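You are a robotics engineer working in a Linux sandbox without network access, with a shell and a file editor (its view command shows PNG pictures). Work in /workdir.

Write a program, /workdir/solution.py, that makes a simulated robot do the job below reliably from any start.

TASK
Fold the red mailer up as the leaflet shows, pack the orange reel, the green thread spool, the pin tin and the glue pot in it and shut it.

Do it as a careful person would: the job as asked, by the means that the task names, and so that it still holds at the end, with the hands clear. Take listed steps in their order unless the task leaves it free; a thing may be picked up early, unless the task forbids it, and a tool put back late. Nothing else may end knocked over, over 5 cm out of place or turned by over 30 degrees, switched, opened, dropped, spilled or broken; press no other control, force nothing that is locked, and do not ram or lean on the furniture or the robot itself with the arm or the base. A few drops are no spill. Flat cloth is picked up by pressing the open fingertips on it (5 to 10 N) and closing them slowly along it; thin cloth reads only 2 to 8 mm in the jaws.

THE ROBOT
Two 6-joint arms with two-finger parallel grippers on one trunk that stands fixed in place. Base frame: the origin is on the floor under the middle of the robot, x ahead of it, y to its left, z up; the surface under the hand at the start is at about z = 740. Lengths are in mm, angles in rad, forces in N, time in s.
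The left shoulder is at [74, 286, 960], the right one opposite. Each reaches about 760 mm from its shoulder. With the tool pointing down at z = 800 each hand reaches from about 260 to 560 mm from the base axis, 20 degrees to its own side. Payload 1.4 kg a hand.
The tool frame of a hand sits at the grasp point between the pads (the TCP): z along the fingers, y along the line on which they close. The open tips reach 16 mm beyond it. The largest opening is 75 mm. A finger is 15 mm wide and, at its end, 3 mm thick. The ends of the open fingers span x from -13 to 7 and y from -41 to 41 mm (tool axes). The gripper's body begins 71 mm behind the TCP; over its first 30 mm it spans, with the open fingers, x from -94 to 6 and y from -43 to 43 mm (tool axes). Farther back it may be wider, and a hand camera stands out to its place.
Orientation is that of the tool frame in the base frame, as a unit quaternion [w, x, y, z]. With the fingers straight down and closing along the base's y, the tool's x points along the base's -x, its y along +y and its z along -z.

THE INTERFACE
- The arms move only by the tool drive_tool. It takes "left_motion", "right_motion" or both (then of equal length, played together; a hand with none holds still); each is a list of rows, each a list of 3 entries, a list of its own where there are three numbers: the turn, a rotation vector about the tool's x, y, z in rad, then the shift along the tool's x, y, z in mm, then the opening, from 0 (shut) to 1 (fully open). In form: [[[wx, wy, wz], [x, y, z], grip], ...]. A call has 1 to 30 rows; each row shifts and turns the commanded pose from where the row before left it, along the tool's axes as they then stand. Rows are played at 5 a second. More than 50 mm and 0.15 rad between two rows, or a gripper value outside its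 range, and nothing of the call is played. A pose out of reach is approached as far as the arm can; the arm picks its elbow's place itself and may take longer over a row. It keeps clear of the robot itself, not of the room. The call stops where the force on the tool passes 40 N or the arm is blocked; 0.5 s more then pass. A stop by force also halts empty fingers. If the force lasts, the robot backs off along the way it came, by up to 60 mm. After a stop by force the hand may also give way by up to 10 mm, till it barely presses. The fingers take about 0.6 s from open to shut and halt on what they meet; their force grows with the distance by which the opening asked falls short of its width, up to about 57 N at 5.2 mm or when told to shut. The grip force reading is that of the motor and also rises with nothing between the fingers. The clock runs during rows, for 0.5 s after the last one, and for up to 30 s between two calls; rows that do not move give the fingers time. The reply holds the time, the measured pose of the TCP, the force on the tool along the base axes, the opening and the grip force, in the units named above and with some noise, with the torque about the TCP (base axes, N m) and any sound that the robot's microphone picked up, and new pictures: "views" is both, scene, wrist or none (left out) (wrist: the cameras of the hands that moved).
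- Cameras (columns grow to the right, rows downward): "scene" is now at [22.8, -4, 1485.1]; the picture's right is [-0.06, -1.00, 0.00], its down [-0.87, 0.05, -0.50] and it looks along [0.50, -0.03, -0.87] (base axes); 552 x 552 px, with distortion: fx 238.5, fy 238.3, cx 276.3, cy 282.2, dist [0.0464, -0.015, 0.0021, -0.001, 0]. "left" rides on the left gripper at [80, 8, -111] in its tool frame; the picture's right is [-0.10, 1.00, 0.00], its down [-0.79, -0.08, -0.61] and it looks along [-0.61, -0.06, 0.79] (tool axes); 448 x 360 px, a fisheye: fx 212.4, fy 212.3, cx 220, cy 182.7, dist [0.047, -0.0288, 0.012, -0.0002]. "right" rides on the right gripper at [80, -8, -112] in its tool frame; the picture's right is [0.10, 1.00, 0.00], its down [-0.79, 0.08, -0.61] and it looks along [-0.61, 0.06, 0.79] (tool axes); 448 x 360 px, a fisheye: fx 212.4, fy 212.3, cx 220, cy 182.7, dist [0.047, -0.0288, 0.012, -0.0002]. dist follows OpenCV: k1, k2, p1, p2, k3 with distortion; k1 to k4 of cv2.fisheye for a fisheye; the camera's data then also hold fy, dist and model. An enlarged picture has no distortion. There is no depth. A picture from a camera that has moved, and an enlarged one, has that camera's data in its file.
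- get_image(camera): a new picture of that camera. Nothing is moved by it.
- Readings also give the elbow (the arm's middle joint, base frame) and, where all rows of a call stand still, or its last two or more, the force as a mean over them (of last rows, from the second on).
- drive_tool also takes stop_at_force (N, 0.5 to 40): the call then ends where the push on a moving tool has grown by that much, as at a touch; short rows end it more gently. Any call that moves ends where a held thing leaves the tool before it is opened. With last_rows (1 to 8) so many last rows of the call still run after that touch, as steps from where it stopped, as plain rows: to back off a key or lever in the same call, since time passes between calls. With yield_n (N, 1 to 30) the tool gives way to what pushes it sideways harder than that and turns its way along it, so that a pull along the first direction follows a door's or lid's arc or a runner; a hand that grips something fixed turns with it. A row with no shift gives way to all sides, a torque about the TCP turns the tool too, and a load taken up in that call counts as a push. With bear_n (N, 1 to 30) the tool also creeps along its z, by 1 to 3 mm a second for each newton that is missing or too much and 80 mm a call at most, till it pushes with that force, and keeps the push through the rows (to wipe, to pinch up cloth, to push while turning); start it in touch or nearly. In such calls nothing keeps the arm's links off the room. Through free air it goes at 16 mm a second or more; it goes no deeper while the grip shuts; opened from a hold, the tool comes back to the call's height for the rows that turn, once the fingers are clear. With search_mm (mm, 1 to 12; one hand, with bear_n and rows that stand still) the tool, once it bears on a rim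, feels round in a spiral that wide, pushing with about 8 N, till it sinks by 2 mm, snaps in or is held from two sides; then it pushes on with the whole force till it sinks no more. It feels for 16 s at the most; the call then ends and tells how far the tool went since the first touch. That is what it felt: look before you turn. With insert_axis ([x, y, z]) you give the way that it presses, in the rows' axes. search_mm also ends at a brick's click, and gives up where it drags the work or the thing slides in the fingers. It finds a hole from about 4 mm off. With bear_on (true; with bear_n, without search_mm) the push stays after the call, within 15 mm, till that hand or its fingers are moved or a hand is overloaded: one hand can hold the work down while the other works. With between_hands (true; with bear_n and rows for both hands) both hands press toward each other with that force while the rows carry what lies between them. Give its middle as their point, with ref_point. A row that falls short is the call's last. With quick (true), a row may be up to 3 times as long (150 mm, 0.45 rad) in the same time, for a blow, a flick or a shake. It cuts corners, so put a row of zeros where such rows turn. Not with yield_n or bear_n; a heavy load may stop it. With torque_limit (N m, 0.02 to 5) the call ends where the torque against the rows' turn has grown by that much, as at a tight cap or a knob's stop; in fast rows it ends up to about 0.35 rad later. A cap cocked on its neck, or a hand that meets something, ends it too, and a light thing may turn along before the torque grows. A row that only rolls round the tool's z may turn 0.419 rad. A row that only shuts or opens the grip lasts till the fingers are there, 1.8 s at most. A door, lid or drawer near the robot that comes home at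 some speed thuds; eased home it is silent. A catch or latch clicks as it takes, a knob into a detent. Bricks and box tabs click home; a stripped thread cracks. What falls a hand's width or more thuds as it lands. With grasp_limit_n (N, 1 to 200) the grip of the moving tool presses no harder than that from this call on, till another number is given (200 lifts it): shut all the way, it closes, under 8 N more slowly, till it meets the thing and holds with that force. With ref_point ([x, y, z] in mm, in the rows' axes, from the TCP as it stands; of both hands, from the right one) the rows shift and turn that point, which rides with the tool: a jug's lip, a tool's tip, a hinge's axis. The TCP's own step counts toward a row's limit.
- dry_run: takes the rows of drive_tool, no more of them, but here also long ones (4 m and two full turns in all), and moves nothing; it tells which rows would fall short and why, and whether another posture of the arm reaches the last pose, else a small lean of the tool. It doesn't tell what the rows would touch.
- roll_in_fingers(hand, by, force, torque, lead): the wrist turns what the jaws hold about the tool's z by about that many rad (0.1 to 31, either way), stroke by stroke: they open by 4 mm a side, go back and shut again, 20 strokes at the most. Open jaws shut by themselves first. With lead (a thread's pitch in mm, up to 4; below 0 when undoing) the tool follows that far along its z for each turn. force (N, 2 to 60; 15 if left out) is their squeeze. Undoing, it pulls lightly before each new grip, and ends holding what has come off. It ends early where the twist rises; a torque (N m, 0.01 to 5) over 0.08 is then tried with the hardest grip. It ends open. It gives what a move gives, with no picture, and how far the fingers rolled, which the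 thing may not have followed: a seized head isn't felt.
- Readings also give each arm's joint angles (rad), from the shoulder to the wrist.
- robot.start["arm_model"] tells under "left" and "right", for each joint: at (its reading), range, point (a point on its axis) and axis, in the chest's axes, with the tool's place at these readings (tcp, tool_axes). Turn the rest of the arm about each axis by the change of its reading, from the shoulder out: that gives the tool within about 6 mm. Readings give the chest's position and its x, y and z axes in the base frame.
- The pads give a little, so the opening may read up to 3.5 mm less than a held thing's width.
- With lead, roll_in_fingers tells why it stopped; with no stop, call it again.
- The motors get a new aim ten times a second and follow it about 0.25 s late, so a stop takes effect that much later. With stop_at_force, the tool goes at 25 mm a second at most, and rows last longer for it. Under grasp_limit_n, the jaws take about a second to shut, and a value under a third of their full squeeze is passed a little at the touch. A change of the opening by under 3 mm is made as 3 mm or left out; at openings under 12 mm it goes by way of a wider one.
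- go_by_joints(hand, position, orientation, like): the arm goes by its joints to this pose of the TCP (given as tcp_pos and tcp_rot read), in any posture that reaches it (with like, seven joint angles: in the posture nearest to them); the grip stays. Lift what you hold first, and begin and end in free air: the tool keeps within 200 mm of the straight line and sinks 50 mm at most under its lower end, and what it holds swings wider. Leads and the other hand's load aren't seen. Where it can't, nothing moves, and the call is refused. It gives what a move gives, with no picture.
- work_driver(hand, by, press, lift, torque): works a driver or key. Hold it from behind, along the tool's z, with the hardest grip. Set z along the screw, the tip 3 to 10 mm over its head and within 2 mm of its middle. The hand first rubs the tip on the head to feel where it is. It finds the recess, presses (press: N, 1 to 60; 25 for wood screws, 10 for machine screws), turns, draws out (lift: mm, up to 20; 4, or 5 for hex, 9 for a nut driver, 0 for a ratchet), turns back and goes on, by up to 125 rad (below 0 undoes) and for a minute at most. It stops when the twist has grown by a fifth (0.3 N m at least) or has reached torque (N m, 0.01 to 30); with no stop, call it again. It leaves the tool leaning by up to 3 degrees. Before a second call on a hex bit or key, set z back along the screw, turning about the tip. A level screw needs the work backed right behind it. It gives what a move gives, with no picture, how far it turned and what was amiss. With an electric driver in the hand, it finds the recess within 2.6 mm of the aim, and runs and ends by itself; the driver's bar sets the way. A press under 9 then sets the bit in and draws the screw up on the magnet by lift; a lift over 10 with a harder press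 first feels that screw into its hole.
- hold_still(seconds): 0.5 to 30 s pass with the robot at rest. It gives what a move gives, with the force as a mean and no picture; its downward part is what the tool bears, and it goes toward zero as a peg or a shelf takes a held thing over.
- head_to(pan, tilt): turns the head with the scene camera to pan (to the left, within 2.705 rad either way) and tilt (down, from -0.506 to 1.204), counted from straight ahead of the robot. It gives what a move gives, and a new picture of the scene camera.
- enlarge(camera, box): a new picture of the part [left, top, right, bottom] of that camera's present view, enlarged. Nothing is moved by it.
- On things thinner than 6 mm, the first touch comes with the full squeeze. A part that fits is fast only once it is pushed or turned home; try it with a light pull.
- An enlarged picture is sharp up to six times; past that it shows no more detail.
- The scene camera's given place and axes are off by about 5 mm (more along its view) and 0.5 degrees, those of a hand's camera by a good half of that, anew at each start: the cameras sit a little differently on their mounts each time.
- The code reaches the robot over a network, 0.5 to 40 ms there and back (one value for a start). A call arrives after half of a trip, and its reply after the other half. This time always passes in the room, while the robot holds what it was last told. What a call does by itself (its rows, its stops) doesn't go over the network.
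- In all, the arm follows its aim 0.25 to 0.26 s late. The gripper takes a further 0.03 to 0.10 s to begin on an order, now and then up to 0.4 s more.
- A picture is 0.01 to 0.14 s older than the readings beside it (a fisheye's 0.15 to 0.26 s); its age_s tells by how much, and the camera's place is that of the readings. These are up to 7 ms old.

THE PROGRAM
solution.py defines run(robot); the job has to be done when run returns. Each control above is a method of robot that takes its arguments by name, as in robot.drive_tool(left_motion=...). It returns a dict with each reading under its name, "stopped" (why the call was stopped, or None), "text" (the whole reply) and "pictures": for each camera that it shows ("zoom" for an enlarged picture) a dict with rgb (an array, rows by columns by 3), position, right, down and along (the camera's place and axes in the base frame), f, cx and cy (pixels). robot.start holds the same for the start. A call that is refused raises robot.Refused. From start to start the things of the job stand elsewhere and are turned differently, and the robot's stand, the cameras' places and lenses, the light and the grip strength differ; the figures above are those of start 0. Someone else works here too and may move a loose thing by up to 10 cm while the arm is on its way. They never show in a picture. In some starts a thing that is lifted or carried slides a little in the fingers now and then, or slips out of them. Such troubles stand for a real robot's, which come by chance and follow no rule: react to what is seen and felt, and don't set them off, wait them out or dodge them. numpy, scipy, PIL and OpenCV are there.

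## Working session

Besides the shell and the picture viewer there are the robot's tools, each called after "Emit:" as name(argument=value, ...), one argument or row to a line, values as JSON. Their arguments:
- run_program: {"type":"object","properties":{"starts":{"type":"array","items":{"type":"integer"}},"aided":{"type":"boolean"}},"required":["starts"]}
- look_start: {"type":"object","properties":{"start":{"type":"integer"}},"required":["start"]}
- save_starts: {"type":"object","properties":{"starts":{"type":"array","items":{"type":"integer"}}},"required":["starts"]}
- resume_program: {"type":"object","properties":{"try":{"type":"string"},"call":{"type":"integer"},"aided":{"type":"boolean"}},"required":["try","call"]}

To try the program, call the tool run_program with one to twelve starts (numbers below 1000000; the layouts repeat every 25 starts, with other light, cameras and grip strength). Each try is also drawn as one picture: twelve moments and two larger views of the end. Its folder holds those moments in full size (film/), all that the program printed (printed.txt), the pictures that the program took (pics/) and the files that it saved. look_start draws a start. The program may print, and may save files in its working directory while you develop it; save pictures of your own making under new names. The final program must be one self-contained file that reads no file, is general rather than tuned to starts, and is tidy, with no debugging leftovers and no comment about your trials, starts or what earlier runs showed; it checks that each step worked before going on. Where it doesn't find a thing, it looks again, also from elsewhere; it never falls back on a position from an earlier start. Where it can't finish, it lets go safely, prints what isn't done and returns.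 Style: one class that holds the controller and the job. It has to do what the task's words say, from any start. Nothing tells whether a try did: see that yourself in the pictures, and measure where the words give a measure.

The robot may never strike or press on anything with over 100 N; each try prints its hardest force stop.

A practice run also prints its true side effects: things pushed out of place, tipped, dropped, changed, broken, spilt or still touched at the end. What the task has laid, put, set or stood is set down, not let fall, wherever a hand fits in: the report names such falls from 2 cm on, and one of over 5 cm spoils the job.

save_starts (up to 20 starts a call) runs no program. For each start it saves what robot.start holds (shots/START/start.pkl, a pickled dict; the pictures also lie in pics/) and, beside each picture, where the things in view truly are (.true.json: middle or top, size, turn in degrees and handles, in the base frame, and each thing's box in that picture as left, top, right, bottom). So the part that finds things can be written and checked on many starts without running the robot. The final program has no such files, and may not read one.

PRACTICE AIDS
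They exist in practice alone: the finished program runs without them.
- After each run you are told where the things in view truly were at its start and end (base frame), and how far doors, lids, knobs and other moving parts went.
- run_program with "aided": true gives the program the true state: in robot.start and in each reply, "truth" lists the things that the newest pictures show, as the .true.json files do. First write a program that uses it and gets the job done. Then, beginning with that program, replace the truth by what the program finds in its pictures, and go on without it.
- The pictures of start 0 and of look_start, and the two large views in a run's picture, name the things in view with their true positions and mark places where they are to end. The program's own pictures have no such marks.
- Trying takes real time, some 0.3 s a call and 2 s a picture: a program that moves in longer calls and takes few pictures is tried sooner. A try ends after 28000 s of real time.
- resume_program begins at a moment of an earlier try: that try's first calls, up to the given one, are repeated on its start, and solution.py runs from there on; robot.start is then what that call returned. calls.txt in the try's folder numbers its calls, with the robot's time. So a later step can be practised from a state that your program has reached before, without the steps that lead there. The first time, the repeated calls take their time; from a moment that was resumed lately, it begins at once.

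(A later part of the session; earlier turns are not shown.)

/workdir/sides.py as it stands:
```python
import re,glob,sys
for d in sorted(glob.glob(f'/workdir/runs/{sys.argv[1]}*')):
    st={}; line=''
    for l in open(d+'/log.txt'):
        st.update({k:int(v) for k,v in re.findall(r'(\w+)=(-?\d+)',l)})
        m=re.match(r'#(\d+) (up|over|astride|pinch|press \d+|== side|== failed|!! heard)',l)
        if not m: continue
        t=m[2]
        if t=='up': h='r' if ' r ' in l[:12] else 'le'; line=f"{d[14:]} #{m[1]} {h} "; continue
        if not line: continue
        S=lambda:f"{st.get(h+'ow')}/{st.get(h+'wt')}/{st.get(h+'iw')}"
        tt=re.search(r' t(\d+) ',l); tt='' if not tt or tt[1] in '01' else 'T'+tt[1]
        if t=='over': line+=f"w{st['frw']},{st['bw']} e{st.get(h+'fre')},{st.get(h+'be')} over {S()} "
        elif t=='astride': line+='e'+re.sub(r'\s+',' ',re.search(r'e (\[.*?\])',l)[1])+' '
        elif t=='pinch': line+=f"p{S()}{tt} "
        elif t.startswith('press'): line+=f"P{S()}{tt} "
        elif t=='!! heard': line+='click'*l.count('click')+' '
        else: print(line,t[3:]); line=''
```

```bash
cd /workdir && wc -l src/* && cat mk.sh && cat V.sh && python3 sides.py 086
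```

```text
   40 src/00_head.py
   61 src/05_box.py
  146 src/10_geom.py
  201 src/20_vis.py
   53 src/25_find.py
  204 src/30_ctrl.py
  204 src/40_see.py
  134 src/50_blank.py
  371 src/60_fold.py
  251 src/70_items.py
   91 src/80_shut.py
   54 src/99_run.py
 1810 total
#!/bin/bash
# ./mk.sh [checkpoint.pkl|-] [extra python line] [experiment.py]: builds solution.py from src/
cd /workdir
cat src/*.py $3 > solution.py
echo "$2" >> solution.py
if [ -n "$1" ] && [ "$1" != - ]; then python3 -c "
import base64,zlib,pickle,sys
b=open('$1','rb').read(); open('solution.py','a').write('\nSTATE=%r\n'%base64.b64encode(zlib.compress(b))); print('resume at call',pickle.loads(b)['calls'])"; fi
python3 -c "import ast;ast.parse(open('/workdir/solution.py').read())"
python3 -m pyflakes solution.py 2>/dev/null | head
#!/bin/bash
# ./V.sh run_start from to [width]
awk -v a=$2 -v b=$3 '{n=substr($1,2)+0; if(n>=a&&n<=b)print}' /workdir/runs/$1/log.txt | sed 's/  */ /g; s/\[ /[/g; s/\.0\([],}) ]\)/\1/g; s/\. / /g; s/\.\]/]/g; s/np.float64//g; s/array//g; s/ true//; s/ dq.*//' | cut -c1-${4:-220}
086_start103 #388 r w91,88 e90,90 over 90/51/60 e[-0.4 -1.9 1.9] p89/62/102 p90/63/108 p90/63/112 p90/64/116T2 p90/64/116 p90/62/118T2 p90/61/119 p90/60/120 p90/60/119 p90/60/120T2 p90/60/119 p90/59/120T2 p90/60/119 p90/60/120 p90/60/119 p90/60/120 p90/60/119 p90/60/120 p90/60/119  failed
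086_start104 #382 r w91,89 e110,109 over 2/156/16 e[-7.9 4.4 7.2] p2/156/16 p2/156/16 p2/149/24 p2/147/25 p2/147/25 p3/94/10 p3/94/10 p3/94/10 p3/94/10 p3/93/10 p3/93/10 p3/93/10 p3/93/10 p3/93/10 p3/93/10 p3/93/10 p3/93/10 p3/93/10 p3/93/10  failed
086_start108 #388 r w90,89 e90,90 over 90/92/13 e[-0.2 -0.2 4. ] p90/84/80 p90/74/95 p90/70/104 p90/71/109T2 p90/74/107 clickclick p90/80/100 P90/80/99 P90/80/99 P90/90/91  side
086_start108 #472 le w90,89 e90,90 over 90/98/8 e[0.3 2. 3.2] p90/84/80 p90/75/93 p90/70/104 p90/69/111 p90/76/104 clickclick p90/80/101 P90/80/100 P90/81/98 P90/90/90  side
086_start112 #375 r w90,88 e90,90 over 90/98/11 e[-3.1 4.3 4.4] p90/83/82 p90/73/97 p90/69/106 p90/78/102T2 clickclick p90/80/101 P90/80/100 P90/82/97 P90/90/90  side
086_start112 #626 le w90,89 e90,90 over 90/87/21 e[0.2 0.9 3.7] p90/83/81 p90/75/94 p90/70/104 p90/69/111 p90/73/107 p90/79/101 clickclick p90/80/101 P90/80/99 P90/80/99 P90/89/92  side
086_start122 #365 r w90,89 e90,90 over 90/98/10 e[-2.2 0.2 3.5] p90/86/77 p90/75/93 p90/70/104 p90/70/110 p90/74/106 clickclick p90/80/100 P90/80/99 P90/81/98 P90/90/91  side
086_start122 #486 le w90,89 e90,90 over 90/96/8 e[-0.7 -0.1 2.7] p90/92/68 p90/79/88 p90/71/101 p90/69/105 p90/69/105 p90/69/106 p90/69/109 p90/72/108 clickclick p90/80/101 P90/80/100 P90/82/98 P90/88/92  side
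086_start200 #394 r w90,90 e90,90 over 90/70/44 e[-5.2 2.8 2.7] p90/84/80 p90/74/96 p90/69/106 p90/76/104 p90/78/103 clickclick p90/80/100 P90/80/99 P90/85/95 P90/90/90  side
086_start200 #478 le w90,90 e90,90 over 90/69/43 e[-0.4 -1.3 1.1] p89/87/77 p89/76/94 p90/70/105 p90/69/111 clickclick p90/80/101 P90/80/99 P90/82/97 P90/90/90  side
086_start201 #455 r w90,89 e90,90 over 90/97/10 e[-0.2 1.2 3.9] p89/85/80 p90/75/95 p90/70/104 p90/69/108 p90/69/108 p90/70/110 p90/72/108 clickclick p90/80/101 P90/80/100 P90/80/100 P90/90/90  side
086_start201 #541 le w90,89 e90,90 over 90/68/44 e[-0.3 -0.9 2.1] p90/88/74 p90/78/90 p90/70/109 p90/72/108T2 p90/76/104 clickclick p90/80/101 P90/80/100 P90/83/96 P90/89/92  side
086_start202 #497 r w91,88 e90,90 over 90/98/8 e[-0.4 3.8 5.5] p90/92/69 p90/78/89 p90/72/100 p90/69/106 p90/69/106 p90/69/106 p90/69/107 p90/69/107 p90/69/107 p90/73/107T2 p90/77/103 p90/78/102 p90/79/101 clickclick p90/80/100 P90/80/99 P90/86/95 P90/91/90  side
086_start202 #668 le w91,88 e90,90 over 90/90/18 e[-0.7 2.7 4.2] p90/89/73 p90/78/89 p90/72/99 p90/69/105 p90/69/105 p90/69/106 p90/69/106 p90/69/106 p90/69/106 p90/73/107 p90/74/106 clickclick p90/80/101 P90/80/99 P90/86/94 P90/89/91  side
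086_start205 #415 r w91,89 e90,90 over 90/95/8 e[-0.6 2. 4.4] p90/86/78 p89/77/93 p90/71/104 p90/77/103T2 p90/78/102 clickclick P90/80/99 P90/88/92 P90/89/91  side
086_start205 #491 le w90,89 e90,90 over 90/96/8 e[0.1 2.4 3. ] p89/86/79 p89/76/94 p90/70/105 p90/68/112T2 p90/75/105 clickclick p90/80/101 P90/80/100 P90/80/100 P90/89/91  side
086_start206 #413 r w90,89 e90,90 over 90/99/8 e[-0.3 -0.2 2.9] p89/86/79 p90/74/95 p90/70/105 p90/77/104 p90/79/102 clickclick p90/81/100 P90/81/99 P90/81/99 P90/89/91  side
086_start224 #384 r w90,89 e90,90 over 90/71/39 e[-0.2 -1.9 1.5] p89/87/78 p89/76/94 p90/71/104 p90/69/111 p90/74/106 clickclick p90/80/100 P90/80/99 P90/86/95 P90/90/90  side
086_start224 #459 le w90,89 e90,90 over 90/94/12 e[ 0.8 -0.1 3. ] p89/82/82 p90/74/96 p90/69/106 p90/69/111 p90/69/111 p90/68/112 p90/76/104 p90/79/101 clickclick p90/80/101 P90/80/99 P90/82/98 P90/90/91  side
```

```bash
cd /workdir && cat src/60_fold*
```

```text
    # ---------------------------------------------------------------- folding

    def beside(self, hand, out, up, tilt, opening=0.0, finger=0, inward=0.0, lift=0.0, ahead=0.0, roll=90, veer=0,
               forward=0.0, lean=0):
        """A waypoint in line with the box's edges: out toward the hand's own side, and ahead, of the box's middle.

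        The hand leans inward, turned forward by veer. With roll 90 its fingers are one behind the other,
        the outer one being finger 1; with roll 0 they are side by side.
        """
        side, axes = SIDE[hand], spin((self.pose[2] + 45) % 90 - 45)
        return stop(self.at([0, 0, 0]) + axes @ [ahead, side * out, up],
                    axes @ pointing(side * (veer - 90), tilt, -side * roll) @ turn([0, -np.radians(lean), 0]), opening,
                    axes @ [forward, -side * inward, lift], side * finger)

    def on_arc(self, hand, hinge, angle, radius, tilt, squeeze=0.0, drive=0.0, **options):
        """A waypoint on an arc round a hinge (out, up), pushing toward the hinge (squeeze) and along the arc (drive)."""
        cos, sin = np.cos(np.radians(angle)), np.sin(np.radians(angle))
        return self.beside(hand, hinge[0] + radius * cos, hinge[1] + radius * sin, tilt,
                           inward=squeeze * cos + drive * sin, lift=drive * cos - squeeze * sin, **options)

    def polar(self, hand, hinge, finger=0):
        """Angle and radius of a fingertip about a hinge (out, up)."""
        side, axes = SIDE[hand], spin((self.pose[2] + 45) % 90 - 45)
        _, out, up = axes.T @ (self.fingertip(hand, side * finger) - self.at([0, 0, 0])) * [1, side, 1] - [0, *hinge]
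        return np.degrees(np.arctan2(up, out)), np.hypot(out, up)

    def pry(self, hand, hinge, length, need, squeeze=15.0, enough=39.0, ahead=0.0):
        """Crease a flat panel up by the friction of a fingertip on its edge; need is the force that this takes.

        Where the tip slips off early, the edge stays a little raised, and the next bite gets under it.
        """
        def goal(angle, squeeze, drive, radius=length - 2):
            return self.on_arc(hand, (hinge, 2), angle, radius, 15, squeeze, drive, opening=24, finger=1, ahead=ahead)

        for _ in range(6):
            self.land(60, False, **{hand: goal(-2, 0, -1.5, length + 14)})
            self.move(3, rest=0, **{hand: goal(-2, 1, -1.5, length + 5)})
            self.move(1.2, rest=0, **{hand: goal(-2, 4, -1.5)})
            self.move(3, rest=0, **{hand: goal(-2, squeeze, -2)})
            self.move(3, **{hand: [goal(2, squeeze, need / 2), goal(12, squeeze, need)]})
            angle, bite, stride = 0, squeeze, 13
            for _ in range(8):
                reached, radius = self.polar(hand, (hinge, 2), 1)
                self.where(hand, f'pry {reached:.0f} {radius:.1f}' + self.told())  #DBG
                slipped = reached > (angle + 28 if angle < 29 else 90) or radius < length - 10 and reached < 55
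                if slipped:
                    break
                stride += 3 * (reached < angle + 6)
                angle, bite = reached, bite * (0.55 if reached > angle + 14.5 else 0.91)
                if angle > enough:
                    break
                self.move(4, **{hand: goal(angle + stride, bite, need + 1.2)})
            self.move(5, **{hand: [goal(angle + 13 * slipped, 0, need), goal(max(angle, 20), 0, 0, length + 8),
                                   goal(20, 0, 0, length + 22)]})
            if angle > enough:
                return
        raise Setback('the edge of the card cannot be lifted')

    def crush(self, hand, hinge, until, radius, tilt, ahead=0.0):
        """Press a panel that leans inward further down, harder and harder, till it is folded that far."""
        for press in (7, 9, 11, 13, 15, 18):
            goal = self.on_arc(hand, hinge, until + 4, radius, tilt, ahead=ahead)
            self.move(4, **{hand: self.altered(goal, push=(0, 0, -press))})
            self.where(hand, f'crush {self.polar(hand, hinge)[0] % 360:.0f}' + self.told())  #DBG
            if self.polar(hand, hinge)[0] % 360 > until - 4:
                break

    def hold(self, hand, out, tilt, ahead=0.0, brace=3.0):
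        """Hold the card down under shut fingers."""
        self.land(**{hand: self.beside(hand, out, CARD, tilt, lift=-25, ahead=ahead)})
        self.move(4, rest=0, **{hand: self.beside(hand, out, CARD, tilt, lift=-25, ahead=ahead, inward=brace)})

    def lift_flap(self):
        """Crease the tuck flap up a little, so that a finger gets under the lid."""
        self.slide_blank()
        self.hold('left', -165, 40, brace=6)
        self.pry('right', 225.2, 52.8, 3.2)
        self.rise(*HANDS)
        self.stand_back()
        self.folds['flap'] = 25

    def flap_is_up(self):
        self.survey({'flap': 40})
        return self.folds['flap'] > 9

    def raise_walls(self):
        """Fold the front and the back wall well past upright, so that they stay up."""
        def front(angle, radius, tilt=35, drive=0.0):
            return self.on_arc('left', (56.5, 2), angle, radius, tilt, 0, drive, ahead=-25)

        def back(angle, radius, tilt, drive=0.0):
            return self.on_arc('right', (56.5, 2), angle, radius, tilt, 0, drive)

        if self.folds['front'] > 70:
            self.carry(LID_RIGHT)
        elif self.folds['front'] < 15:
            self.slide_blank()
        self.hold('right', 30, 45, -25)
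        if self.folds['front'] < 15:
            self.pry('left', 56.5, 58.5, 4.5, ahead=-25)
        else:
            self.land(60, False, left=front(8, 76))
        self.move(8, rest=0, left=[front(8, 76), front(6, 50)])
        self.move(5, left=[front(25, 47, 35, 4), front(50, 47, 40, 4), front(75, 47, 50, 4), front(100, 47, 58, 4),
                           front(120, 48, 62, 4), front(140, 49, 62, 7)])
        self.move(4, left=self.altered(front(152, 46, 62), push=(0, 0, -9)))
        self.where('left', 'pressed'); self.peek()  #DBG
        if self.polar('left', (56.5, 2))[0] % 360 > 166:
            raise Setback('the finger has not got under the front wall')
        self.rise('right')
        self.crush('left', (56.5, 2), 169, 48, 54, -25)
        self.move(4, left=self.altered(front(156, 46, 62), push=(0, 0, -8)))
        self.where('left', 'alone')  #DBG
        self.folds.update({'front': 153, ('front ear', 1): -50, ('front ear', -1): -50})
        self.survey({('front ear', side): 25 for side in (1, -1)})
        flap = np.radians(self.folds['flap'])
        depth = 163 + 52.8 * (np.cos(flap) - 0.55 * np.sin(flap))
        self.land(check=False, right=back(0.5, 232, 54))
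        for way in ([back(0.5, depth, 54), back(7, depth - 10, 64, 1), back(20, 172, 68, 1.3)],
                    [back(35, 155, 68, 1.3), back(50, 145, 68, 1.3), back(70, 120, 62, 1.5), back(85, 80, 55, 2)],
                    [back(98, 57, 50, 3), back(118, 56, 42, 4)], [back(140, 55, 32, 5)]):
            self.move(6, right=way)
        self.move(6, right=self.altered(back(145, 54, 28), push=(0, 0, -6)))
        self.move(10, left=[front(135, 49, 62, 1), front(105, 48, 62), front(70, 48, 62), front(20, 130, 55)])
        self.peek()  #DBG
        self.crush('right', (56.5, 2), 169, 51, 28)
        self.move(8, rest=0, right=[back(130, 50, 38, 1), back(100, 52, 48), back(70, 56, 50), back(50, 130, 45)])
        self.rise('left')
        self.stand_back()

    def walls_are_up(self):
        self.choose(*({'front': front, 'back': back, **{ear: -15 * (front > 0) for ear in EARS}}
                      for front, back in ((88, 85), (88, 40), (88, 0), (0, 0))))
        self.survey({'back': 30, 'front': 25, **{ear: 20 for ear in EARS}})
        return min(self.folds['front'], self.folds['back']) > 60

    def carry(self, target=LID_AWAY):
        """Take the box by its front wall, which sets that upright, and slide it to a pose in one or more grips."""
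        def grip(pose, roll):
            return stop(on_table(pose, [0, -56.5, 30]), pointing(pose[2], 0, roll), 0)

        for _ in range(5):
            self.survey({'back': 10})
            leaning = self.folds['front'] < 75
            if not leaning and not off_by(self.pose, target, (15, 20, 5)):
                return
            wanted = np.r_[target[:2] - self.pose[:2], wrap(target[2] - self.pose[2])]
            poses = np.linspace(self.pose, self.pose + wanted, 10)
            ways = [list(takewhile(lambda goal: self.posture('left', goal)[1] > 0.1,
                                   (grip(pose, roll) for pose in poses))) for roll in (0, 180)]
            way = max(ways, key=len)
            if len(way) < 2:
                break
            over = self.altered(way[0], opening=OPEN if leaning else 50)
            self.swing(rest=0, left=self.altered(over, (-30, 170, 60)))
            self.move(15, left=self.altered(over, (0, 0, 50)))
            self.make_sure()
            self.move(15, left=over)
            self.move(10, rest=2, left=way[0])
            self.where('left', 'gripped'); self.peek()  #DBG
            self.pose, self.folds['front'] = poses[len(way) - 1], 90
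            self.move(10, left=[self.altered(goal, (0, 0, 1)) for goal in way])
            self.move(10, left=self.altered(way[-1], opening=30))
            self.move(15, rest=0, left=[self.altered(way[-1], (0, 0, 50), opening=30),
                                        self.altered(way[-1], (-30, 170, 60), opening=30)])
            self.stand_back('left')
        raise Setback('the box does not come into place')

    def pin_floor(self, hand, out, veer=90, brace=0.0):
        """Hold the box down by its floor, reaching in over the front wall."""
        goal = self.beside(hand, out, CARD, 35, lift=-22, roll=0, veer=veer, ahead=10)
        self.swing(rest=0, **{hand: self.aside(hand, self.drawn_back(goal, 80))})
        self.move(**{hand: self.drawn_back(goal, 80)})
        self.make_sure()
        self.move(12, rest=0, **{hand: self.altered(goal, (0, 0, 10))})
        self.move(4, **{hand: [self.altered(goal), goal]})
        self.move(4, **{hand: self.beside(hand, out, CARD, 35, lift=-22, roll=0, veer=veer, ahead=10, inward=brace)})
        self.where(hand, 'hold')  #DBG
        self.make_sure()

    def turn_ears(self, hand):
        """Sweep both ears on this hand's side inward, well past square, while the other hand holds the floor."""
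        def goal(end, angle, radius, up=18.0, drive=0.0):
            cos, sin = np.cos(np.radians(angle)), np.sin(np.radians(angle))
            return self.beside(hand, 90 + radius * cos, up, 57, inward=drive * sin, forward=-end * drive * cos,
                               ahead=end * (56.5 - radius * sin), veer=np.clip(angle, *((35, 42) if end > 0 else (0, 10))))

        self.carry()
        other, ears = OTHER[hand], {1: ('back ear', -SIDE[hand]), -1: ('front ear', -SIDE[hand])}
        self.pin_floor(other, 30)
        for end in [end for end, ear in ears.items() if self.folds[ear] < 83]:
            angles = np.array([-55, -42, -22, 0, 22, 44, 66, 88, 108, 126, 140, 150, 156 + 2 * end])
            radii = 36 + (end < 0) * np.interp(angles, [-55, -42, -22, 44, 100], [25, 16, 8, 6, 0])
            heights = np.interp(angles, [44, 100], [11, 18] if end < 0 else [21, 21])
            self.swing(rest=0, **{hand: goal(end, -20, 130, 70)})
            self.move(15, rest=0, **{hand: [goal(end, -45, 90), goal(end, -62, 80, heights[0])]})
            self.move(7, rest=0, **{hand: goal(end, -69, 63 - 9 * end, heights[0])})
            self.follow(hand, [goal(end, angle, radius, up, np.clip(angle / 20 + 1, 0, 1.5))
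                               for angle, radius, up in zip(angles, radii, heights)])
            self.where(hand, 'ear'); self.peek()  #DBG
            self.folds[ears[end]] = 88
            self.move(8, rest=0, **{hand: [goal(end, *way) for way in
                                           ((125, 34, 30), (85, 30, 42), (50, 35, 48), (10, 130, 80))]})
            self.where(hand, 'left' + self.told())  #DBG
        self.stand_back(hand)
        self.withdraw(other)

    def ears_are_in(self, hand):
        """Measure the ears and their walls. A front wall that leans far out is seen edge-on, against the table."""
        ears = [(ear, -SIDE[hand]) for ear in ('front ear', 'back ear')]
        self.survey({'back': 12})
        if not self.gauge('front', 70, 105):
            self.folds['front'] = 65
        for ear in ears:
            self.gauge(ear, -50, 115)
        return min(self.folds[ear] for ear in ears) >= 83

    def square_walls(self, hand):
        """Nudge the back and the front wall upright, so that their ears lie low enough for a side to close over them."""
        def back(out, ahead, forward=0.0):
            return self.beside(hand, out, 100, 34, ahead=ahead, forward=forward)

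        def front(out, up, ahead, forward=0.0):
            return self.beside(hand, out, up, 45, ahead=ahead, forward=forward, veer=50, roll=0)

        behind = max(100, 75 + 148 / np.tan(np.radians(self.folds['back'])))
        self.swing(rest=0, **{hand: back(190, behind - 5)})
        self.move(15, rest=0, **{hand: back(100, behind)})
        self.follow(hand, [back(100, ahead, -0.5) for ahead in (behind - 20, (behind + 44) / 2, 68, 66, 65)])
        self.where(hand, 'back' + self.told())  #DBG
        self.move(12, rest=0, **{hand: [back(100, 90), back(200, 90), back(200, 0)]})
        self.where(hand, 'back' + self.told())  #DBG
        self.swing(rest=0, **{hand: front(130, 70, -95)})
        self.move(12, rest=0, **{hand: [front(112, 43, -92), front(70, 43, -86)]})
        self.move(5, **{hand: front(65, 45, -58, 4)})
        self.where(hand, 'front' + self.told())  #DBG
        self.move(12, rest=0, **{hand: [front(70, 45, -80), front(130, 70, -95)]})
        self.where(hand, 'front' + self.told())  #DBG

    def astride(self, hand, out, up, tilt, opening):
        """A waypoint for the outer of two fingers that straddle a side."""
        return self.beside(hand, out, up, tilt, opening, 1, lean=31, ahead=-5)

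    def roll_over(self, hand):
        """Raise the side on this hand's side and fold its inner wall over the ears.

        The fingertip first pushes just above the narrow top, or only the crease beyond the top would give.
        """
        def arc(height, angle, radius, drive, opening=0):
            return self.on_arc(hand, (93.3, height), angle, radius, 45, -0.4 * drive * (height > 2), drive,
                               opening=opening, finger=-1, lean=31, ahead=-5)

        if self.folds['outer', -SIDE[hand]] < 25:
            self.pry(hand, 159, 58, 2.5, 10, 50)
        else:
            self.land(60, False, **{hand: arc(2, 10, 150, 0)})
        self.peek()  #DBG
        self.verbose = 1  #DBG
        lead = self.follow(hand, [arc(2, *way) for way in (
            (10, 150, 0), (2, 145, 0), (2, 135, 0), (3, 112, 0), (8, 90, 1), (25, 74, 1), (45, 71, 1), (62, 71, 1),
            (76, 71, 1, 30), (87, 71, 1, 66))], 8)
        self.where(hand, 'up')  #DBG
        if not self.choose(side_folds(hand, 0, 0, 0), side_folds(hand, 87, 10, 10)):
            raise Setback('the finger has not got under the side')
        self.follow(hand, [arc(60, *way, 66) for way in (
            (95, 13, 5), (115, 14, 7), (135, 18, 7), (150, 27, 5), (165, 38, 4), (178, 46, 3.5))], lead=lead)
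        self.verbose = 0  #DBG
        self.where(hand, 'over' + self.told())  #DBG

    def straddle(self, hand):
        """Bring a side that is flat or has sprung open between the fingers, while the other hand holds the floor."""
        self.pin_floor(OTHER[hand], 36, 82, 4)
        if min(self.folds['front'], self.folds['back']) < 87:
            self.square_walls(hand)
        if self.folds['top', -SIDE[hand]] + self.folds['inner', -SIDE[hand]] < 70:
            self.roll_over(hand)
        else:
            self.land(60, False, **{hand: self.astride(hand, 150, 32, 45, 66)})
            self.move(5, **{hand: [self.astride(hand, 100, 30, 45, 66), self.astride(hand, 95, 17, 45, 66)]})
            self.where(hand, 'over' + self.told())  #DBG
        self.move(4, **{hand: [self.astride(hand, *way) for way in
                               ((95, 17, 32, 56), (95, 14, 22, 46), (96, 12, 15, 39))]})
        self.where(hand, 'astride'); self.peek()  #DBG
        self.withdraw(OTHER[hand])

    def pinch_side(self, hand):
        """Pinch a side's two walls together, lightly enough for the inner one to slide down into its slots."""
        self.move(4, **{hand: self.astride(hand, 104, 10, -7, 36)})
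        for opening in (29, 23, 18):
            self.grip(hand, opening)
            self.where(hand, f'pinch {self.reply[hand + "_gripper_force"]} ' + self.told())  #DBG
        for squeeze, press in ((6, 3), (7, 4), (5, 6), (10, 8), (7, 8), (14, 10), (6, 6), (20, 10)):
            self.move(4, **{hand: self.astride(hand, 97, 12, -7, 15)})
            self.grip(hand, 0, squeeze)
            self.where(hand, f'pinch {self.reply[hand + "_gripper_force"]} ' + self.told())  #DBG
            if 'click' not in self.heard:
                level = self.arms[hand].goal
                self.move(3, **{hand: self.altered(level, (0, 0, -3), push=(0, 0, -press))})
                self.where(hand, f'pinch {self.reply[hand + "_gripper_force"]} ' + self.told())  #DBG
                self.move(6, rest=0, **{hand: self.altered(level, (0, 0, -2))})
            self.grip(hand, 15, squeeze)
            if 'click' in self.heard:
                break
        self.grip(hand, 34 if 'click' in self.heard else OPEN)
        self.withdraw(hand)

    def roll_side(self, hand):
        """Roll up the side on this hand's side, till its tabs click into the floor."""
        self.carry()
        self.heard = ''
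        if self.folds['outer', -SIDE[hand]] < 78:
            self.straddle(hand)
        else:
            self.swing(rest=0, **{hand: self.aside(hand, self.astride(hand, 108, 85, -7, 44))})
            self.move(12, **{hand: [self.astride(hand, 108, up, -7, 44) for up in (85, 30)]})
        self.pinch_side(hand)
        if self.side_stands(hand):
            self.press_side(hand)

    def side_stands(self, hand):
        """Look whether a side stands rolled, has sprung open or lies flat."""
        rolled = side_folds(hand, 90, 90, 90)
        if self.choose(rolled, side_folds(hand, 50, 55, 55), side_folds(hand, 45, 10, 5), side_folds(hand, 0, 0, 0)):
            self.survey(side_folds(hand, 25, 30, 30))
            return False
        self.folds.update({(ear, -SIDE[hand]): 90 for ear in ('front ear', 'back ear')}, front=90, back=90)
        self.survey()
        return True

    def side_is_fast(self, hand):
        return self.side_stands(hand) and 'click' in self.heard

    def press_side(self, hand):
        """Press a side's inner wall down till its tabs are home."""
        def goal(up, press=0):
            return self.beside(hand, 85, up, 20, lift=-press, roll=-90, veer=90)

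        self.swing(rest=0, **{hand: self.aside(hand, goal(120))})
        self.move(rest=0, **{hand: [goal(120), goal(75)]})
        self.follow(hand, [goal(72), goal(70)])
        for press in (4, 10, 16):
            self.move(4, **{hand: goal(62, press)})
            self.where(hand, f'press {press}' + self.told())  #DBG
        self.withdraw(hand)

    def turn_wing(self, hand):
        """Sweep the lid's wing on this hand's side forward, well past square."""
        def goal(angle, radius, drive=0.0):
            cos, sin = np.cos(np.radians(angle)), np.sin(np.radians(angle))
            return self.beside(hand, 82 + radius * cos, 100, 45, inward=drive * sin, forward=-drive * cos,
                               ahead=58 - radius * sin, veer=np.clip(angle, 12, 48))

        self.carry()
        other = OTHER[hand]
        self.pin_floor(other, 30)
        self.swing(rest=0, **{hand: goal(-18, 120)})
        self.move(15, rest=0, **{hand: [goal(-40, 60), goal(-50, 40)]})
        self.follow(hand, [goal(angle, 33, np.clip(angle / 15 + 1.5, 0, 2.5))
                           for angle in (-22, 0, 22, 44, 66, 88, 108, 126, 142, 156, 168, 174)])
        self.where(hand, 'wing'); self.peek()  #DBG
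        self.folds['wing', -SIDE[hand]] = 82
        self.move(8, rest=0, **{hand: [goal(140, 33), goal(115, 33), goal(80, 35), goal(45, 45), goal(25, 130)]})
        self.stand_back(hand)
        self.where(hand, 'left' + self.told())  #DBG
        self.withdraw(other)

    def wing_is_in(self, hand):
        wing = 'wing', -SIDE[hand]
        self.survey({wing: 30, 'lid': 10, 'flap': 15})
        return self.folds[wing] > 82
```

```bash
cd /workdir && cat src/30_ctrl* && cat src/99_run*
```

```text
class Setback(Exception):
    """A step did not go as planned."""


class MailerPacker:
    """Controller for the two soft arms, and the job itself."""

    def __init__(self, robot):
        self.robot = robot
        self.calls = 0  #DBG
        self.truth = {}  #DBG
        self.logfile = open('log.txt', 'w')  #DBG
        self.arms = {hand: SimpleNamespace(model=arm_model(hand, np.zeros(18)), way=np.zeros(6), adrift=True)
                     for hand in HANDS}
        self.heard = ''
        self.load = None
        self.read(robot.start)
        for hand, arm in self.arms.items():
            arm.command = arm.read
            self.take_over(hand)
        self.pose = np.zeros(3)
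        self.folds = dict(FLAT)
        self.head_error = np.zeros(6)
        self.head = None
        self.items = [SimpleNamespace(**item, place=None, yaw=0.0, hand=None) for item in ITEMS]

    # ---------------------------------------------------------------- talking to the robot

    def log(self, *words):  #DBG
        print(f'#{self.calls}', *words, file=self.logfile, flush=True)  #DBG

    def read(self, reply):
        self.reply = reply
        for hand, arm in self.arms.items():
            if hand + '_tcp_pos' in reply:
                w, x, y, z = reply[hand + '_tcp_rot']
                arm.read = np.array(reply[hand + '_tcp_pos']), Rotation.from_quat([x, y, z, w]).as_matrix()
                arm.q = np.delete(reply[hand + '_joint angles'], 2)
                arm.force = np.array(reply[hand + '_contact_force'])
                arm.width = reply[hand + '_opening']
        for t in reply.get('truth') or []: self.truth[t['name']] = t  #DBG
        extra = [l for l in reply['text'].split('\n') if l.strip() and not l.startswith(('left_', 'right_', 'chest', 'head pan', 'clock', 'left joints allow', 'right joints allow', 'stops so far'))]  #DBG
        if self.calls and (extra or reply.get('stopped')) and 'left_tcp_pos' in reply and 'cx and cy' not in reply['text']: self.log('!!', ' | '.join(extra)[:170])  #DBG
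        return reply

    def call(self, name, **arguments):
        self.calls += 1  #DBG
        try:
            return self.read(getattr(self.robot, name)(**arguments))
        except self.robot.Refused as refusal:
            for hand in HANDS:
                self.cast_off(hand)
            raise Setback(str(refusal)) from refusal

    def true_pose(self, hand):
        arm = self.arms[hand]
        return true_pose(hand, arm.model, arm.q, arm.way, torques(hand, arm.q)[0])

    def fingertip(self, hand, finger=0):
        tcp, tool = self.true_pose(hand)
        return tcp + tool @ [0, finger * self.arms[hand].width / 2, TIP]

    def take_over(self, hand):
        """Plan on from where the arm is read to be."""
        arm = self.arms[hand]
        arm.goal = stop(self.fingertip(hand), self.true_pose(hand)[1], min(arm.width, OPEN) * (arm.width > 3))
        arm.turning_point = self.posture(hand, arm.goal)[0]

    def cast_off(self, hand):
        """Note that the robot no longer has the command that was reckoned for this hand."""
        self.arms[hand].command, self.arms[hand].adrift = self.arms[hand].read, True
        self.take_over(hand)

    # ---------------------------------------------------------------- moving

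    def posture(self, hand, goal):
        """True joint angles at a goal, and by how much they keep within their ranges."""
        model = self.arms[hand].model
        return joints_for(hand, model.seat.T @ (tcp_of(goal) - model.shift), model.seat.T @ goal.tool)

    def command_for(self, hand, goal):
        """The pose to command so that the tool truly gets to the goal and pushes as the goal asks."""
        arm = self.arms[hand]
        q, margin = self.posture(hand, goal)
        self.worst = min(getattr(self, 'worst', 1), margin)  #DBG
        moved = np.abs(q - arm.turning_point) > 0.002
        arm.way = np.where(moved, np.sign(q - arm.turning_point), arm.way)
        arm.turning_point = np.where(moved, q, arm.turning_point)
        weight, load = torques(hand, q, goal.push)
        tcp, tool = chain(hand, q + load / STIFFNESS)[:2]
        load /= max(1, np.linalg.norm(tcp - tcp_of(goal)) / 115, np.linalg.norm(between(tool, goal.tool)) / 0.4)
        lag = (BACKLASH + FRICTION + LOAD_FRICTION * np.abs(weight - load)) * arm.way
        q = q - arm.model.zero - DROOP + lag + load / STIFFNESS - FLEX * (weight - load)
        arm.asked = np.clip(q, JOINT_MIN + 0.01, JOINT_MAX - 0.01)
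        return chain(hand, arm.asked)[:2]

    def rows_for(self, paths):
        """Rows that take each hand through its goals, and for each row the number of its goal."""
        rows, numbers = {hand: [] for hand in paths}, []
        for number, goals in enumerate(zip(*paths.values())):
            aims = {hand: self.command_for(hand, goal) for hand, goal in zip(paths, goals)}
            parts = 1 + int(max(max(np.linalg.norm(aim[0] - self.arms[hand].command[0]) / 49,
                                    np.linalg.norm(between(self.arms[hand].command[1], aim[1])) / 0.148)
                                for hand, aim in aims.items()))
            numbers += [number] * parts
            for hand, goal in zip(paths, goals):
                arm = self.arms[hand]
                (place, tool), aim = arm.command, aims[hand]
                twist, shift = between(tool, aim[1]) / parts, (aim[0] - place) / parts
                for _ in range(parts):
                    rows[hand].append([twist.round(9).tolist(), (tool.T @ shift).round(7).tolist(), goal.opening / OPEN])
                    tool = tool @ turn(twist)
                arm.command, arm.goal = aim, goal
        return rows, numbers

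    def play(self, paths, rest=1, **options):
        """Send each hand through its goals, one row a goal. Card that slips from between the fingers is no mishap."""
        self.worst = 1  #DBG
        rows, numbers = self.rows_for(paths)
        if self.worst < 0: self.log('!! margin', list(paths), round(self.worst, 2))  #DBG
        for hand_rows in rows.values():
            hand_rows += [[[0.0] * 3, [0.0] * 3, hand_rows[-1][2]]] * rest
        for first in range(0, len(hand_rows), 30):
            reply = self.call('drive_tool', **{hand + '_motion': rows[hand][first:first + 30] for hand in rows},
                              **options)
            self.heard += reply['text']
            shortfall = max(map(float, re.findall(r'short by ([\d.]+) mm', reply['text'])), default=-1)
            if reply['stopped'] or shortfall > 8:
                break
            for hand in paths:
                self.arms[hand].adrift |= shortfall >= 0
        else:
            return
        idle = {hand: arm.goal for hand, arm in self.arms.items()}
        for hand in HANDS if reply['stopped'] else paths:
            self.cast_off(hand)
        if self.load or 'left the tool' not in (reply['stopped'] or ''):
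            raise Setback(reply['stopped'] or 'a hand fell short of its way')
        row = first + int(re.search(r'stopped in row (\d+)', reply['text']).group(1))
        number = numbers[min(row, len(numbers) - 1)]
        self.move(4, rest=0, **{**idle, **{hand: path[number] for hand, path in paths.items()}})
        self.play({hand: path[number:] for hand, path in paths.items()}, rest, **options)

    def move(self, step=20.0, rest=1, **ways):
        """Move hands in straight lines through waypoints, in step with each other; step is in mm a row."""
        ways = {hand: [self.arms[hand].goal] + (way if isinstance(way, list) else [way])
                for hand, way in ways.items()}
        paths = {hand: [] for hand in ways}
        for index in range(1, max(map(len, ways.values()))):
            legs = {hand: (way[min(index - 1, len(way) - 1)], way[min(index, len(way) - 1)])
                    for hand, way in ways.items()}
            length = max(max(np.linalg.norm(blend(first, second, 0).point - second.point),
                             120 * np.linalg.norm(between(first.tool, second.tool)),
                             2.5 * np.linalg.norm(second.push - first.push),
                             0.5 * abs(second.opening - first.opening)) for first, second in legs.values())
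            count = max(1, int(np.ceil(length / step)))
            for hand, leg in legs.items():
                paths[hand] += [blend(*leg, (row + 1) / count) for row in range(count)]
        self.play(paths, rest)

    def swing(self, rest=1, **goals):
        """Move hands to goals along straight lines in joint space; for free air."""
        ends = {hand: [self.posture(hand, goal)[0] for goal in (self.arms[hand].goal, goals[hand])] for hand in goals}
        count = 1 + int(max(np.abs((last - first) * [13, 13, 13, 9, 9, 8]).max() for first, last in ends.values()))
        paths = {hand: [] for hand in goals}
        for hand, (first, last) in ends.items():
            model = self.arms[hand].model
            for row in range(1, count):
                tcp, tool = chain(hand, first + (last - first) * row / count)[:2]
                paths[hand].append(stop(model.seat @ (tcp + TIP * tool[:, 2]) + model.shift, model.seat @ tool,
                                        goals[hand].opening))
            paths[hand].append(goals[hand])
        self.play(paths, rest)
        for hand, goal in goals.items():
            if rest and np.linalg.norm(self.fingertip(hand, goal.finger) - goal.point) > 9: self.where(hand, '!! astray')  #DBG
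            if self.arms[hand].adrift or rest and np.linalg.norm(self.fingertip(hand, goal.finger) - goal.point) > 9:
                self.anchor(hand, goal)

    def follow(self, hand, goals, step=5.0, lead=np.zeros(3)):
        """Move a hand through goals against a resistance, aiming further each time by what it fell short."""
        for goal in goals:
            self.move(step, **{hand: self.altered(goal, lead, push=goal.push)})
            short = goal.point - self.fingertip(hand, goal.finger)
            if getattr(self, 'verbose', 0): self.log('  follow', spin(self.pose[2]).T @ -short, 'lead', spin(self.pose[2]).T @ lead, self.told())  #DBG
            lead = lead + 0.5 * short
            lead /= max(1, np.linalg.norm(lead) / 40)
        return lead

    def grip(self, hand, opening, limit=200):
        """Open or close the jaws while the arm stands still; they squeeze no harder than the limit from now on."""
        goal = self.arms[hand].goal
        self.play({hand: [stop(tcp_of(goal) + TIP * goal.tool[:, 2], goal.tool, opening, goal.push)]},
                  grasp_limit_n=limit)

    def anchor(self, hand, goal):
        """Tie the reckoned command to the robot's own again, at a goal in free air."""
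        arm = self.arms[hand]
        arm.command, arm.goal, arm.adrift = self.command_for(hand, goal), goal, False
        x, y, z, w = Rotation.from_matrix(arm.command[1]).as_quat().tolist()
        self.call('go_by_joints', hand=hand, position=arm.command[0].tolist(), orientation=[w, x, y, z])

    def parked(self, hand):
        return stop([290, 520 * SIDE[hand], TABLE + 190], pointing(45 * SIDE[hand], 0))

    # ---------------------------------------------------------------- the job

    def achieve(self, act, check):
        """Take a step till it has worked, standing back after each setback. A step without a check checks itself."""
        for _ in range(4):
            try:
                try:
                    act()
                    if not check:
                        return True
                except Setback as setback:
                    print('Setback:', setback)
                    self.log('== SETBACK', setback); self.peek('==')  #DBG
                    self.retreat()
                if check and check():
                    return True
                self.log('== failed', self.told())  #DBG
            except Setback as setback:
                print('Setback:', setback)
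                self.log('== SETBACK2', setback)  #DBG
                self.retreat()
            if globals().get('ONCE'): break  #DBG
        return False

    def steps(self):
        """The steps of the job: what each does, how, and how it is checked."""
        steps = [('finding the mailer', self.calibrate, None),
                 ('making room for it', self.clear_lane, None),
                 ('creasing the tuck flap', self.lift_flap, self.flap_is_up),
                 ('raising the front and back walls', self.raise_walls, self.walls_are_up)]
        for what, act, check in (('turning in the {} ears', self.turn_ears, self.ears_are_in),
                                 ('rolling the {} side', self.roll_side, self.side_is_fast),
                                 ('folding the {} wing', self.turn_wing, self.wing_is_in)):
            steps += [(what.format(hand), partial(act, hand), partial(check, hand)) for hand in HANDS[::-1]]
        steps += [(f'packing the {item.name}', partial(self.pack, item), None) for item in self.items]
        return steps + [('shutting the lid', self.shut, self.is_shut)]

    def run(self):
        steps = self.steps()
        names = 'cal lane flap walls ears1 ears side1 sides wing1 wings tin reel pot spool shut'.split()  #DBG
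        for index, (_, act, check) in enumerate(steps):
            if hasattr(self, 'stage') and index <= names.index(self.stage): continue  #DBG
            if not self.achieve(act, check):
                print('Not done:', ', '.join(step[0] for step in steps[index:]))
                return
            self.stage = names[index]; self.log('==', self.stage, self.told()); self.checkpoint(self.stage)  #DBG
            if self.stage == globals().get('LAST'): return  #DBG
        print('The mailer is folded, packed and shut.')


def run(robot):
    if 'STATE' in globals(): j = MailerPacker(robot); j.restore(); return j.run()  #DBG
    MailerPacker(robot).run()
```

```bash
cd /workdir && for s in 112 113 122 202 205 206 103 104; do echo == $s; grep -n -i "stopped\|setback\|40 N\|force" runs/086_start$s/printed.txt | head -8 | cut -c1-250; done; ls runs/086_start113
```

```text
== 112
1:Setback: stopped in row 4 (right hand): the force on the tool passed its limit at 40 N (the readings are from after the stop); the commanded pose is now the measured one
2:Setback: the edge of the card cannot be lifted
3:Setback: the edge of the card cannot be lifted
== 113
1:Setback: stopped in row 3 (left hand): the force on the tool passed its limit at 40 N (the readings are from after the stop); the commanded pose is now the measured one
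2:Setback: the edge of the card cannot be lifted
3:Setback: the edge of the card cannot be lifted
4:Setback: the edge of the card cannot be lifted
== 122
1:Setback: stopped in row 5 (right hand): the force on the tool passed its limit at 40 N (the readings are from after the stop); the commanded pose is now the measured one
== 202
1:Setback: the edge of the card cannot be lifted
2:Setback: stopped in row 3 (right hand): the force on the tool passed its limit at 40 N (the readings are from after the stop); the commanded pose is now the measured one
== 205
1:Setback: stopped in row 5 (left hand): the force on the tool passed its limit at 40 N (the readings are from after the stop); the commanded pose is now the measured one
== 206
1:Setback: the pin tin is no longer where it was
2:Setback: stopped in row 4 (right hand): the force on the tool passed its limit at 40 N (the readings are from after the stop); the commanded pose is now the measured one
3:Setback: the edge of the card cannot be lifted
4:Setback: the edge of the card cannot be lifted
5:Setback: the edge of the card cannot be lifted
== 103
== 104
calls.txt
ck_cal.pkl
ck_ears.pkl
ck_ears1.pkl
ck_flap.pkl
ck_lane.pkl
ck_walls.pkl
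film
film.png
log.txt
pics
printed.txt
solution.py
```

```bash
cd /workdir && for s in 112 113 122 202 205 206; do echo == $s; grep -n "SETBACK\|!!" runs/086_start$s/log.txt | cut -c1-140; done
```

```text
== 112
46:#105 !! margin ['left', 'right'] -0.09
47:#106 !! margin ['left', 'right'] -0.06
50:#124 !! margin ['left', 'right'] -0.03
78:#188 !! margin ['right'] -0.1
79:#189 !! margin ['right'] -0.03
163:#392 !! stopped in row 1 (right hand): the held thing left the tool; the commanded pose is now the measured one
165:#395 !! stopped in row 2 (right hand): the held thing left the tool; the commanded pose is now the measured one
167:#399 !! heard: click, click
190:#449 !! stopped in row 4 (right hand): the force on the tool passed its limit at 40 N (the readings are from after the stop); the comman
191:#449 == SETBACK stopped in row 4 (right hand): the force on the tool passed its limit at 40 N (the readings are from after the stop); th
206:#518 == SETBACK the edge of the card cannot be lifted
221:#586 == SETBACK the edge of the card cannot be lifted
255:#642 !! stopped in row 1 (left hand): the held thing left the tool; the commanded pose is now the measured one
257:#645 !! stopped in row 1 (left hand): the held thing left the tool; the commanded pose is now the measured one
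259:#648 !! stopped in row 2 (left hand): the held thing left the tool; the commanded pose is now the measured one
263:#657 !! heard: click, click
== 113
76:#203 !! margin ['right'] -0.23
77:#204 !! margin ['right'] -0.15
143:#386 !! stopped in row 3 (left hand): the force on the tool passed its limit at 40 N (the readings are from after the stop); the command
144:#386 == SETBACK stopped in row 3 (left hand): the force on the tool passed its limit at 40 N (the readings are from after the stop); the
168:#467 == SETBACK the edge of the card cannot be lifted
192:#547 == SETBACK the edge of the card cannot be lifted
194:#557 !! astray r [ 519.2 -126.4  198.8] e [-7.1 -1.9  8.8] F [3.3 3.8 0.6] w 74.6 dq [ 20   5 -16   9  -8  27]
217:#628 == SETBACK the edge of the card cannot be lifted
== 122
154:#381 !! stopped in row 2 (right hand): the held thing left the tool; the commanded pose is now the measured one
156:#384 !! stopped in row 2 (right hand): the held thing left the tool; the commanded pose is now the measured one
158:#387 !! stopped in row 2 (right hand): the held thing left the tool; the commanded pose is now the measured one
161:#395 !! heard: click, click
184:#444 !! stopped in row 5 (right hand): the force on the tool passed its limit at 40 N (the readings are from after the stop); the comman
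185:#444 == SETBACK stopped in row 5 (right hand): the force on the tool passed its limit at 40 N (the readings are from after the stop); th
220:#502 !! stopped in row 2 (left hand): the held thing left the tool; the commanded pose is now the measured one
222:#505 !! stopped in row 2 (left hand): the held thing left the tool; the commanded pose is now the measured one
229:#520 !! heard: click, click
== 202
50:#117 !! margin ['left', 'right'] -0.02
51:#118 !! margin ['left', 'right'] -0.03
53:#120 !! margin ['left', 'right'] -0.03
71:#213 == SETBACK the edge of the card cannot be lifted
101:#300 !! margin ['right'] -0.05
187:#513 !! stopped in row 2 (right hand): the held thing left the tool; the commanded pose is now the measured one
196:#532 !! stopped in row 2 (right hand): the held thing left the tool; the commanded pose is now the measured one
199:#538 !! right hand out of reach, approached as far as the arm can: row 1 (row 1: the arm can't take that pose from this posture; short b
202:#545 !! heard: click, click
204:#551 !! astray r [ 526.8 -131.   171.5] e [  8.2  -2.7 -18.5] F [-7.2 -4.4 -2.1] w 75.0 dq [-30  39  17 -44  -9 -17]
226:#594 !! stopped in row 3 (right hand): the force on the tool passed its limit at 40 N (the readings are from after the stop); the comman
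227:#594 == SETBACK stopped in row 3 (right hand): the force on the tool passed its limit at 40 N (the readings are from after the stop); th
266:#684 !! stopped in row 2 (left hand): the held thing left the tool; the commanded pose is now the measured one
277:#709 !! heard: click, click
== 205
48:#124 !! margin ['left', 'right'] -0.04
49:#125 !! margin ['left', 'right'] -0.01
56:#146 !! astray l [ 106.6 -492.2  195.5] e [-4.4 -6.7  5.5] F [-3.3 -2.1 -1.1] w 74.5 dq [  0  33 -16 -15 -19   8]
139:#361 !! stopped in row 5 (left hand): the force on the tool passed its limit at 40 N (the readings are from after the stop); the command
140:#361 == SETBACK stopped in row 5 (left hand): the force on the tool passed its limit at 40 N (the readings are from after the stop); the
184:#431 !! stopped in row 1 (right hand): the held thing left the tool; the commanded pose is now the measured one
189:#439 !! heard: click, click
233:#515 !! heard: click, click
== 206
30:#72 == SETBACK the pin tin is no longer where it was
65:#148 !! margin ['left', 'right'] -0.0
66:#149 !! margin ['left', 'right'] -0.03
67:#150 !! margin ['left', 'right'] -0.02
69:#152 !! margin ['left', 'right'] -0.0
179:#428 !! stopped in row 2 (right hand): the held thing left the tool; the commanded pose is now the measured one
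182:#432 !! stopped in row 2 (right hand): the held thing left the tool; the commanded pose is now the measured one
184:#435 !! stopped in row 2 (right hand): the held thing left the tool; the commanded pose is now the measured one
187:#443 !! heard: click, click
210:#492 !! stopped in row 4 (right hand): the force on the tool passed its limit at 40 N (the readings are from after the stop); the comman
211:#492 == SETBACK stopped in row 4 (right hand): the force on the tool passed its limit at 40 N (the readings are from after the stop); th
226:#561 == SETBACK the edge of the card cannot be lifted
241:#629 == SETBACK the edge of the card cannot be lifted
256:#697 == SETBACK the edge of the card cannot be lifted
```

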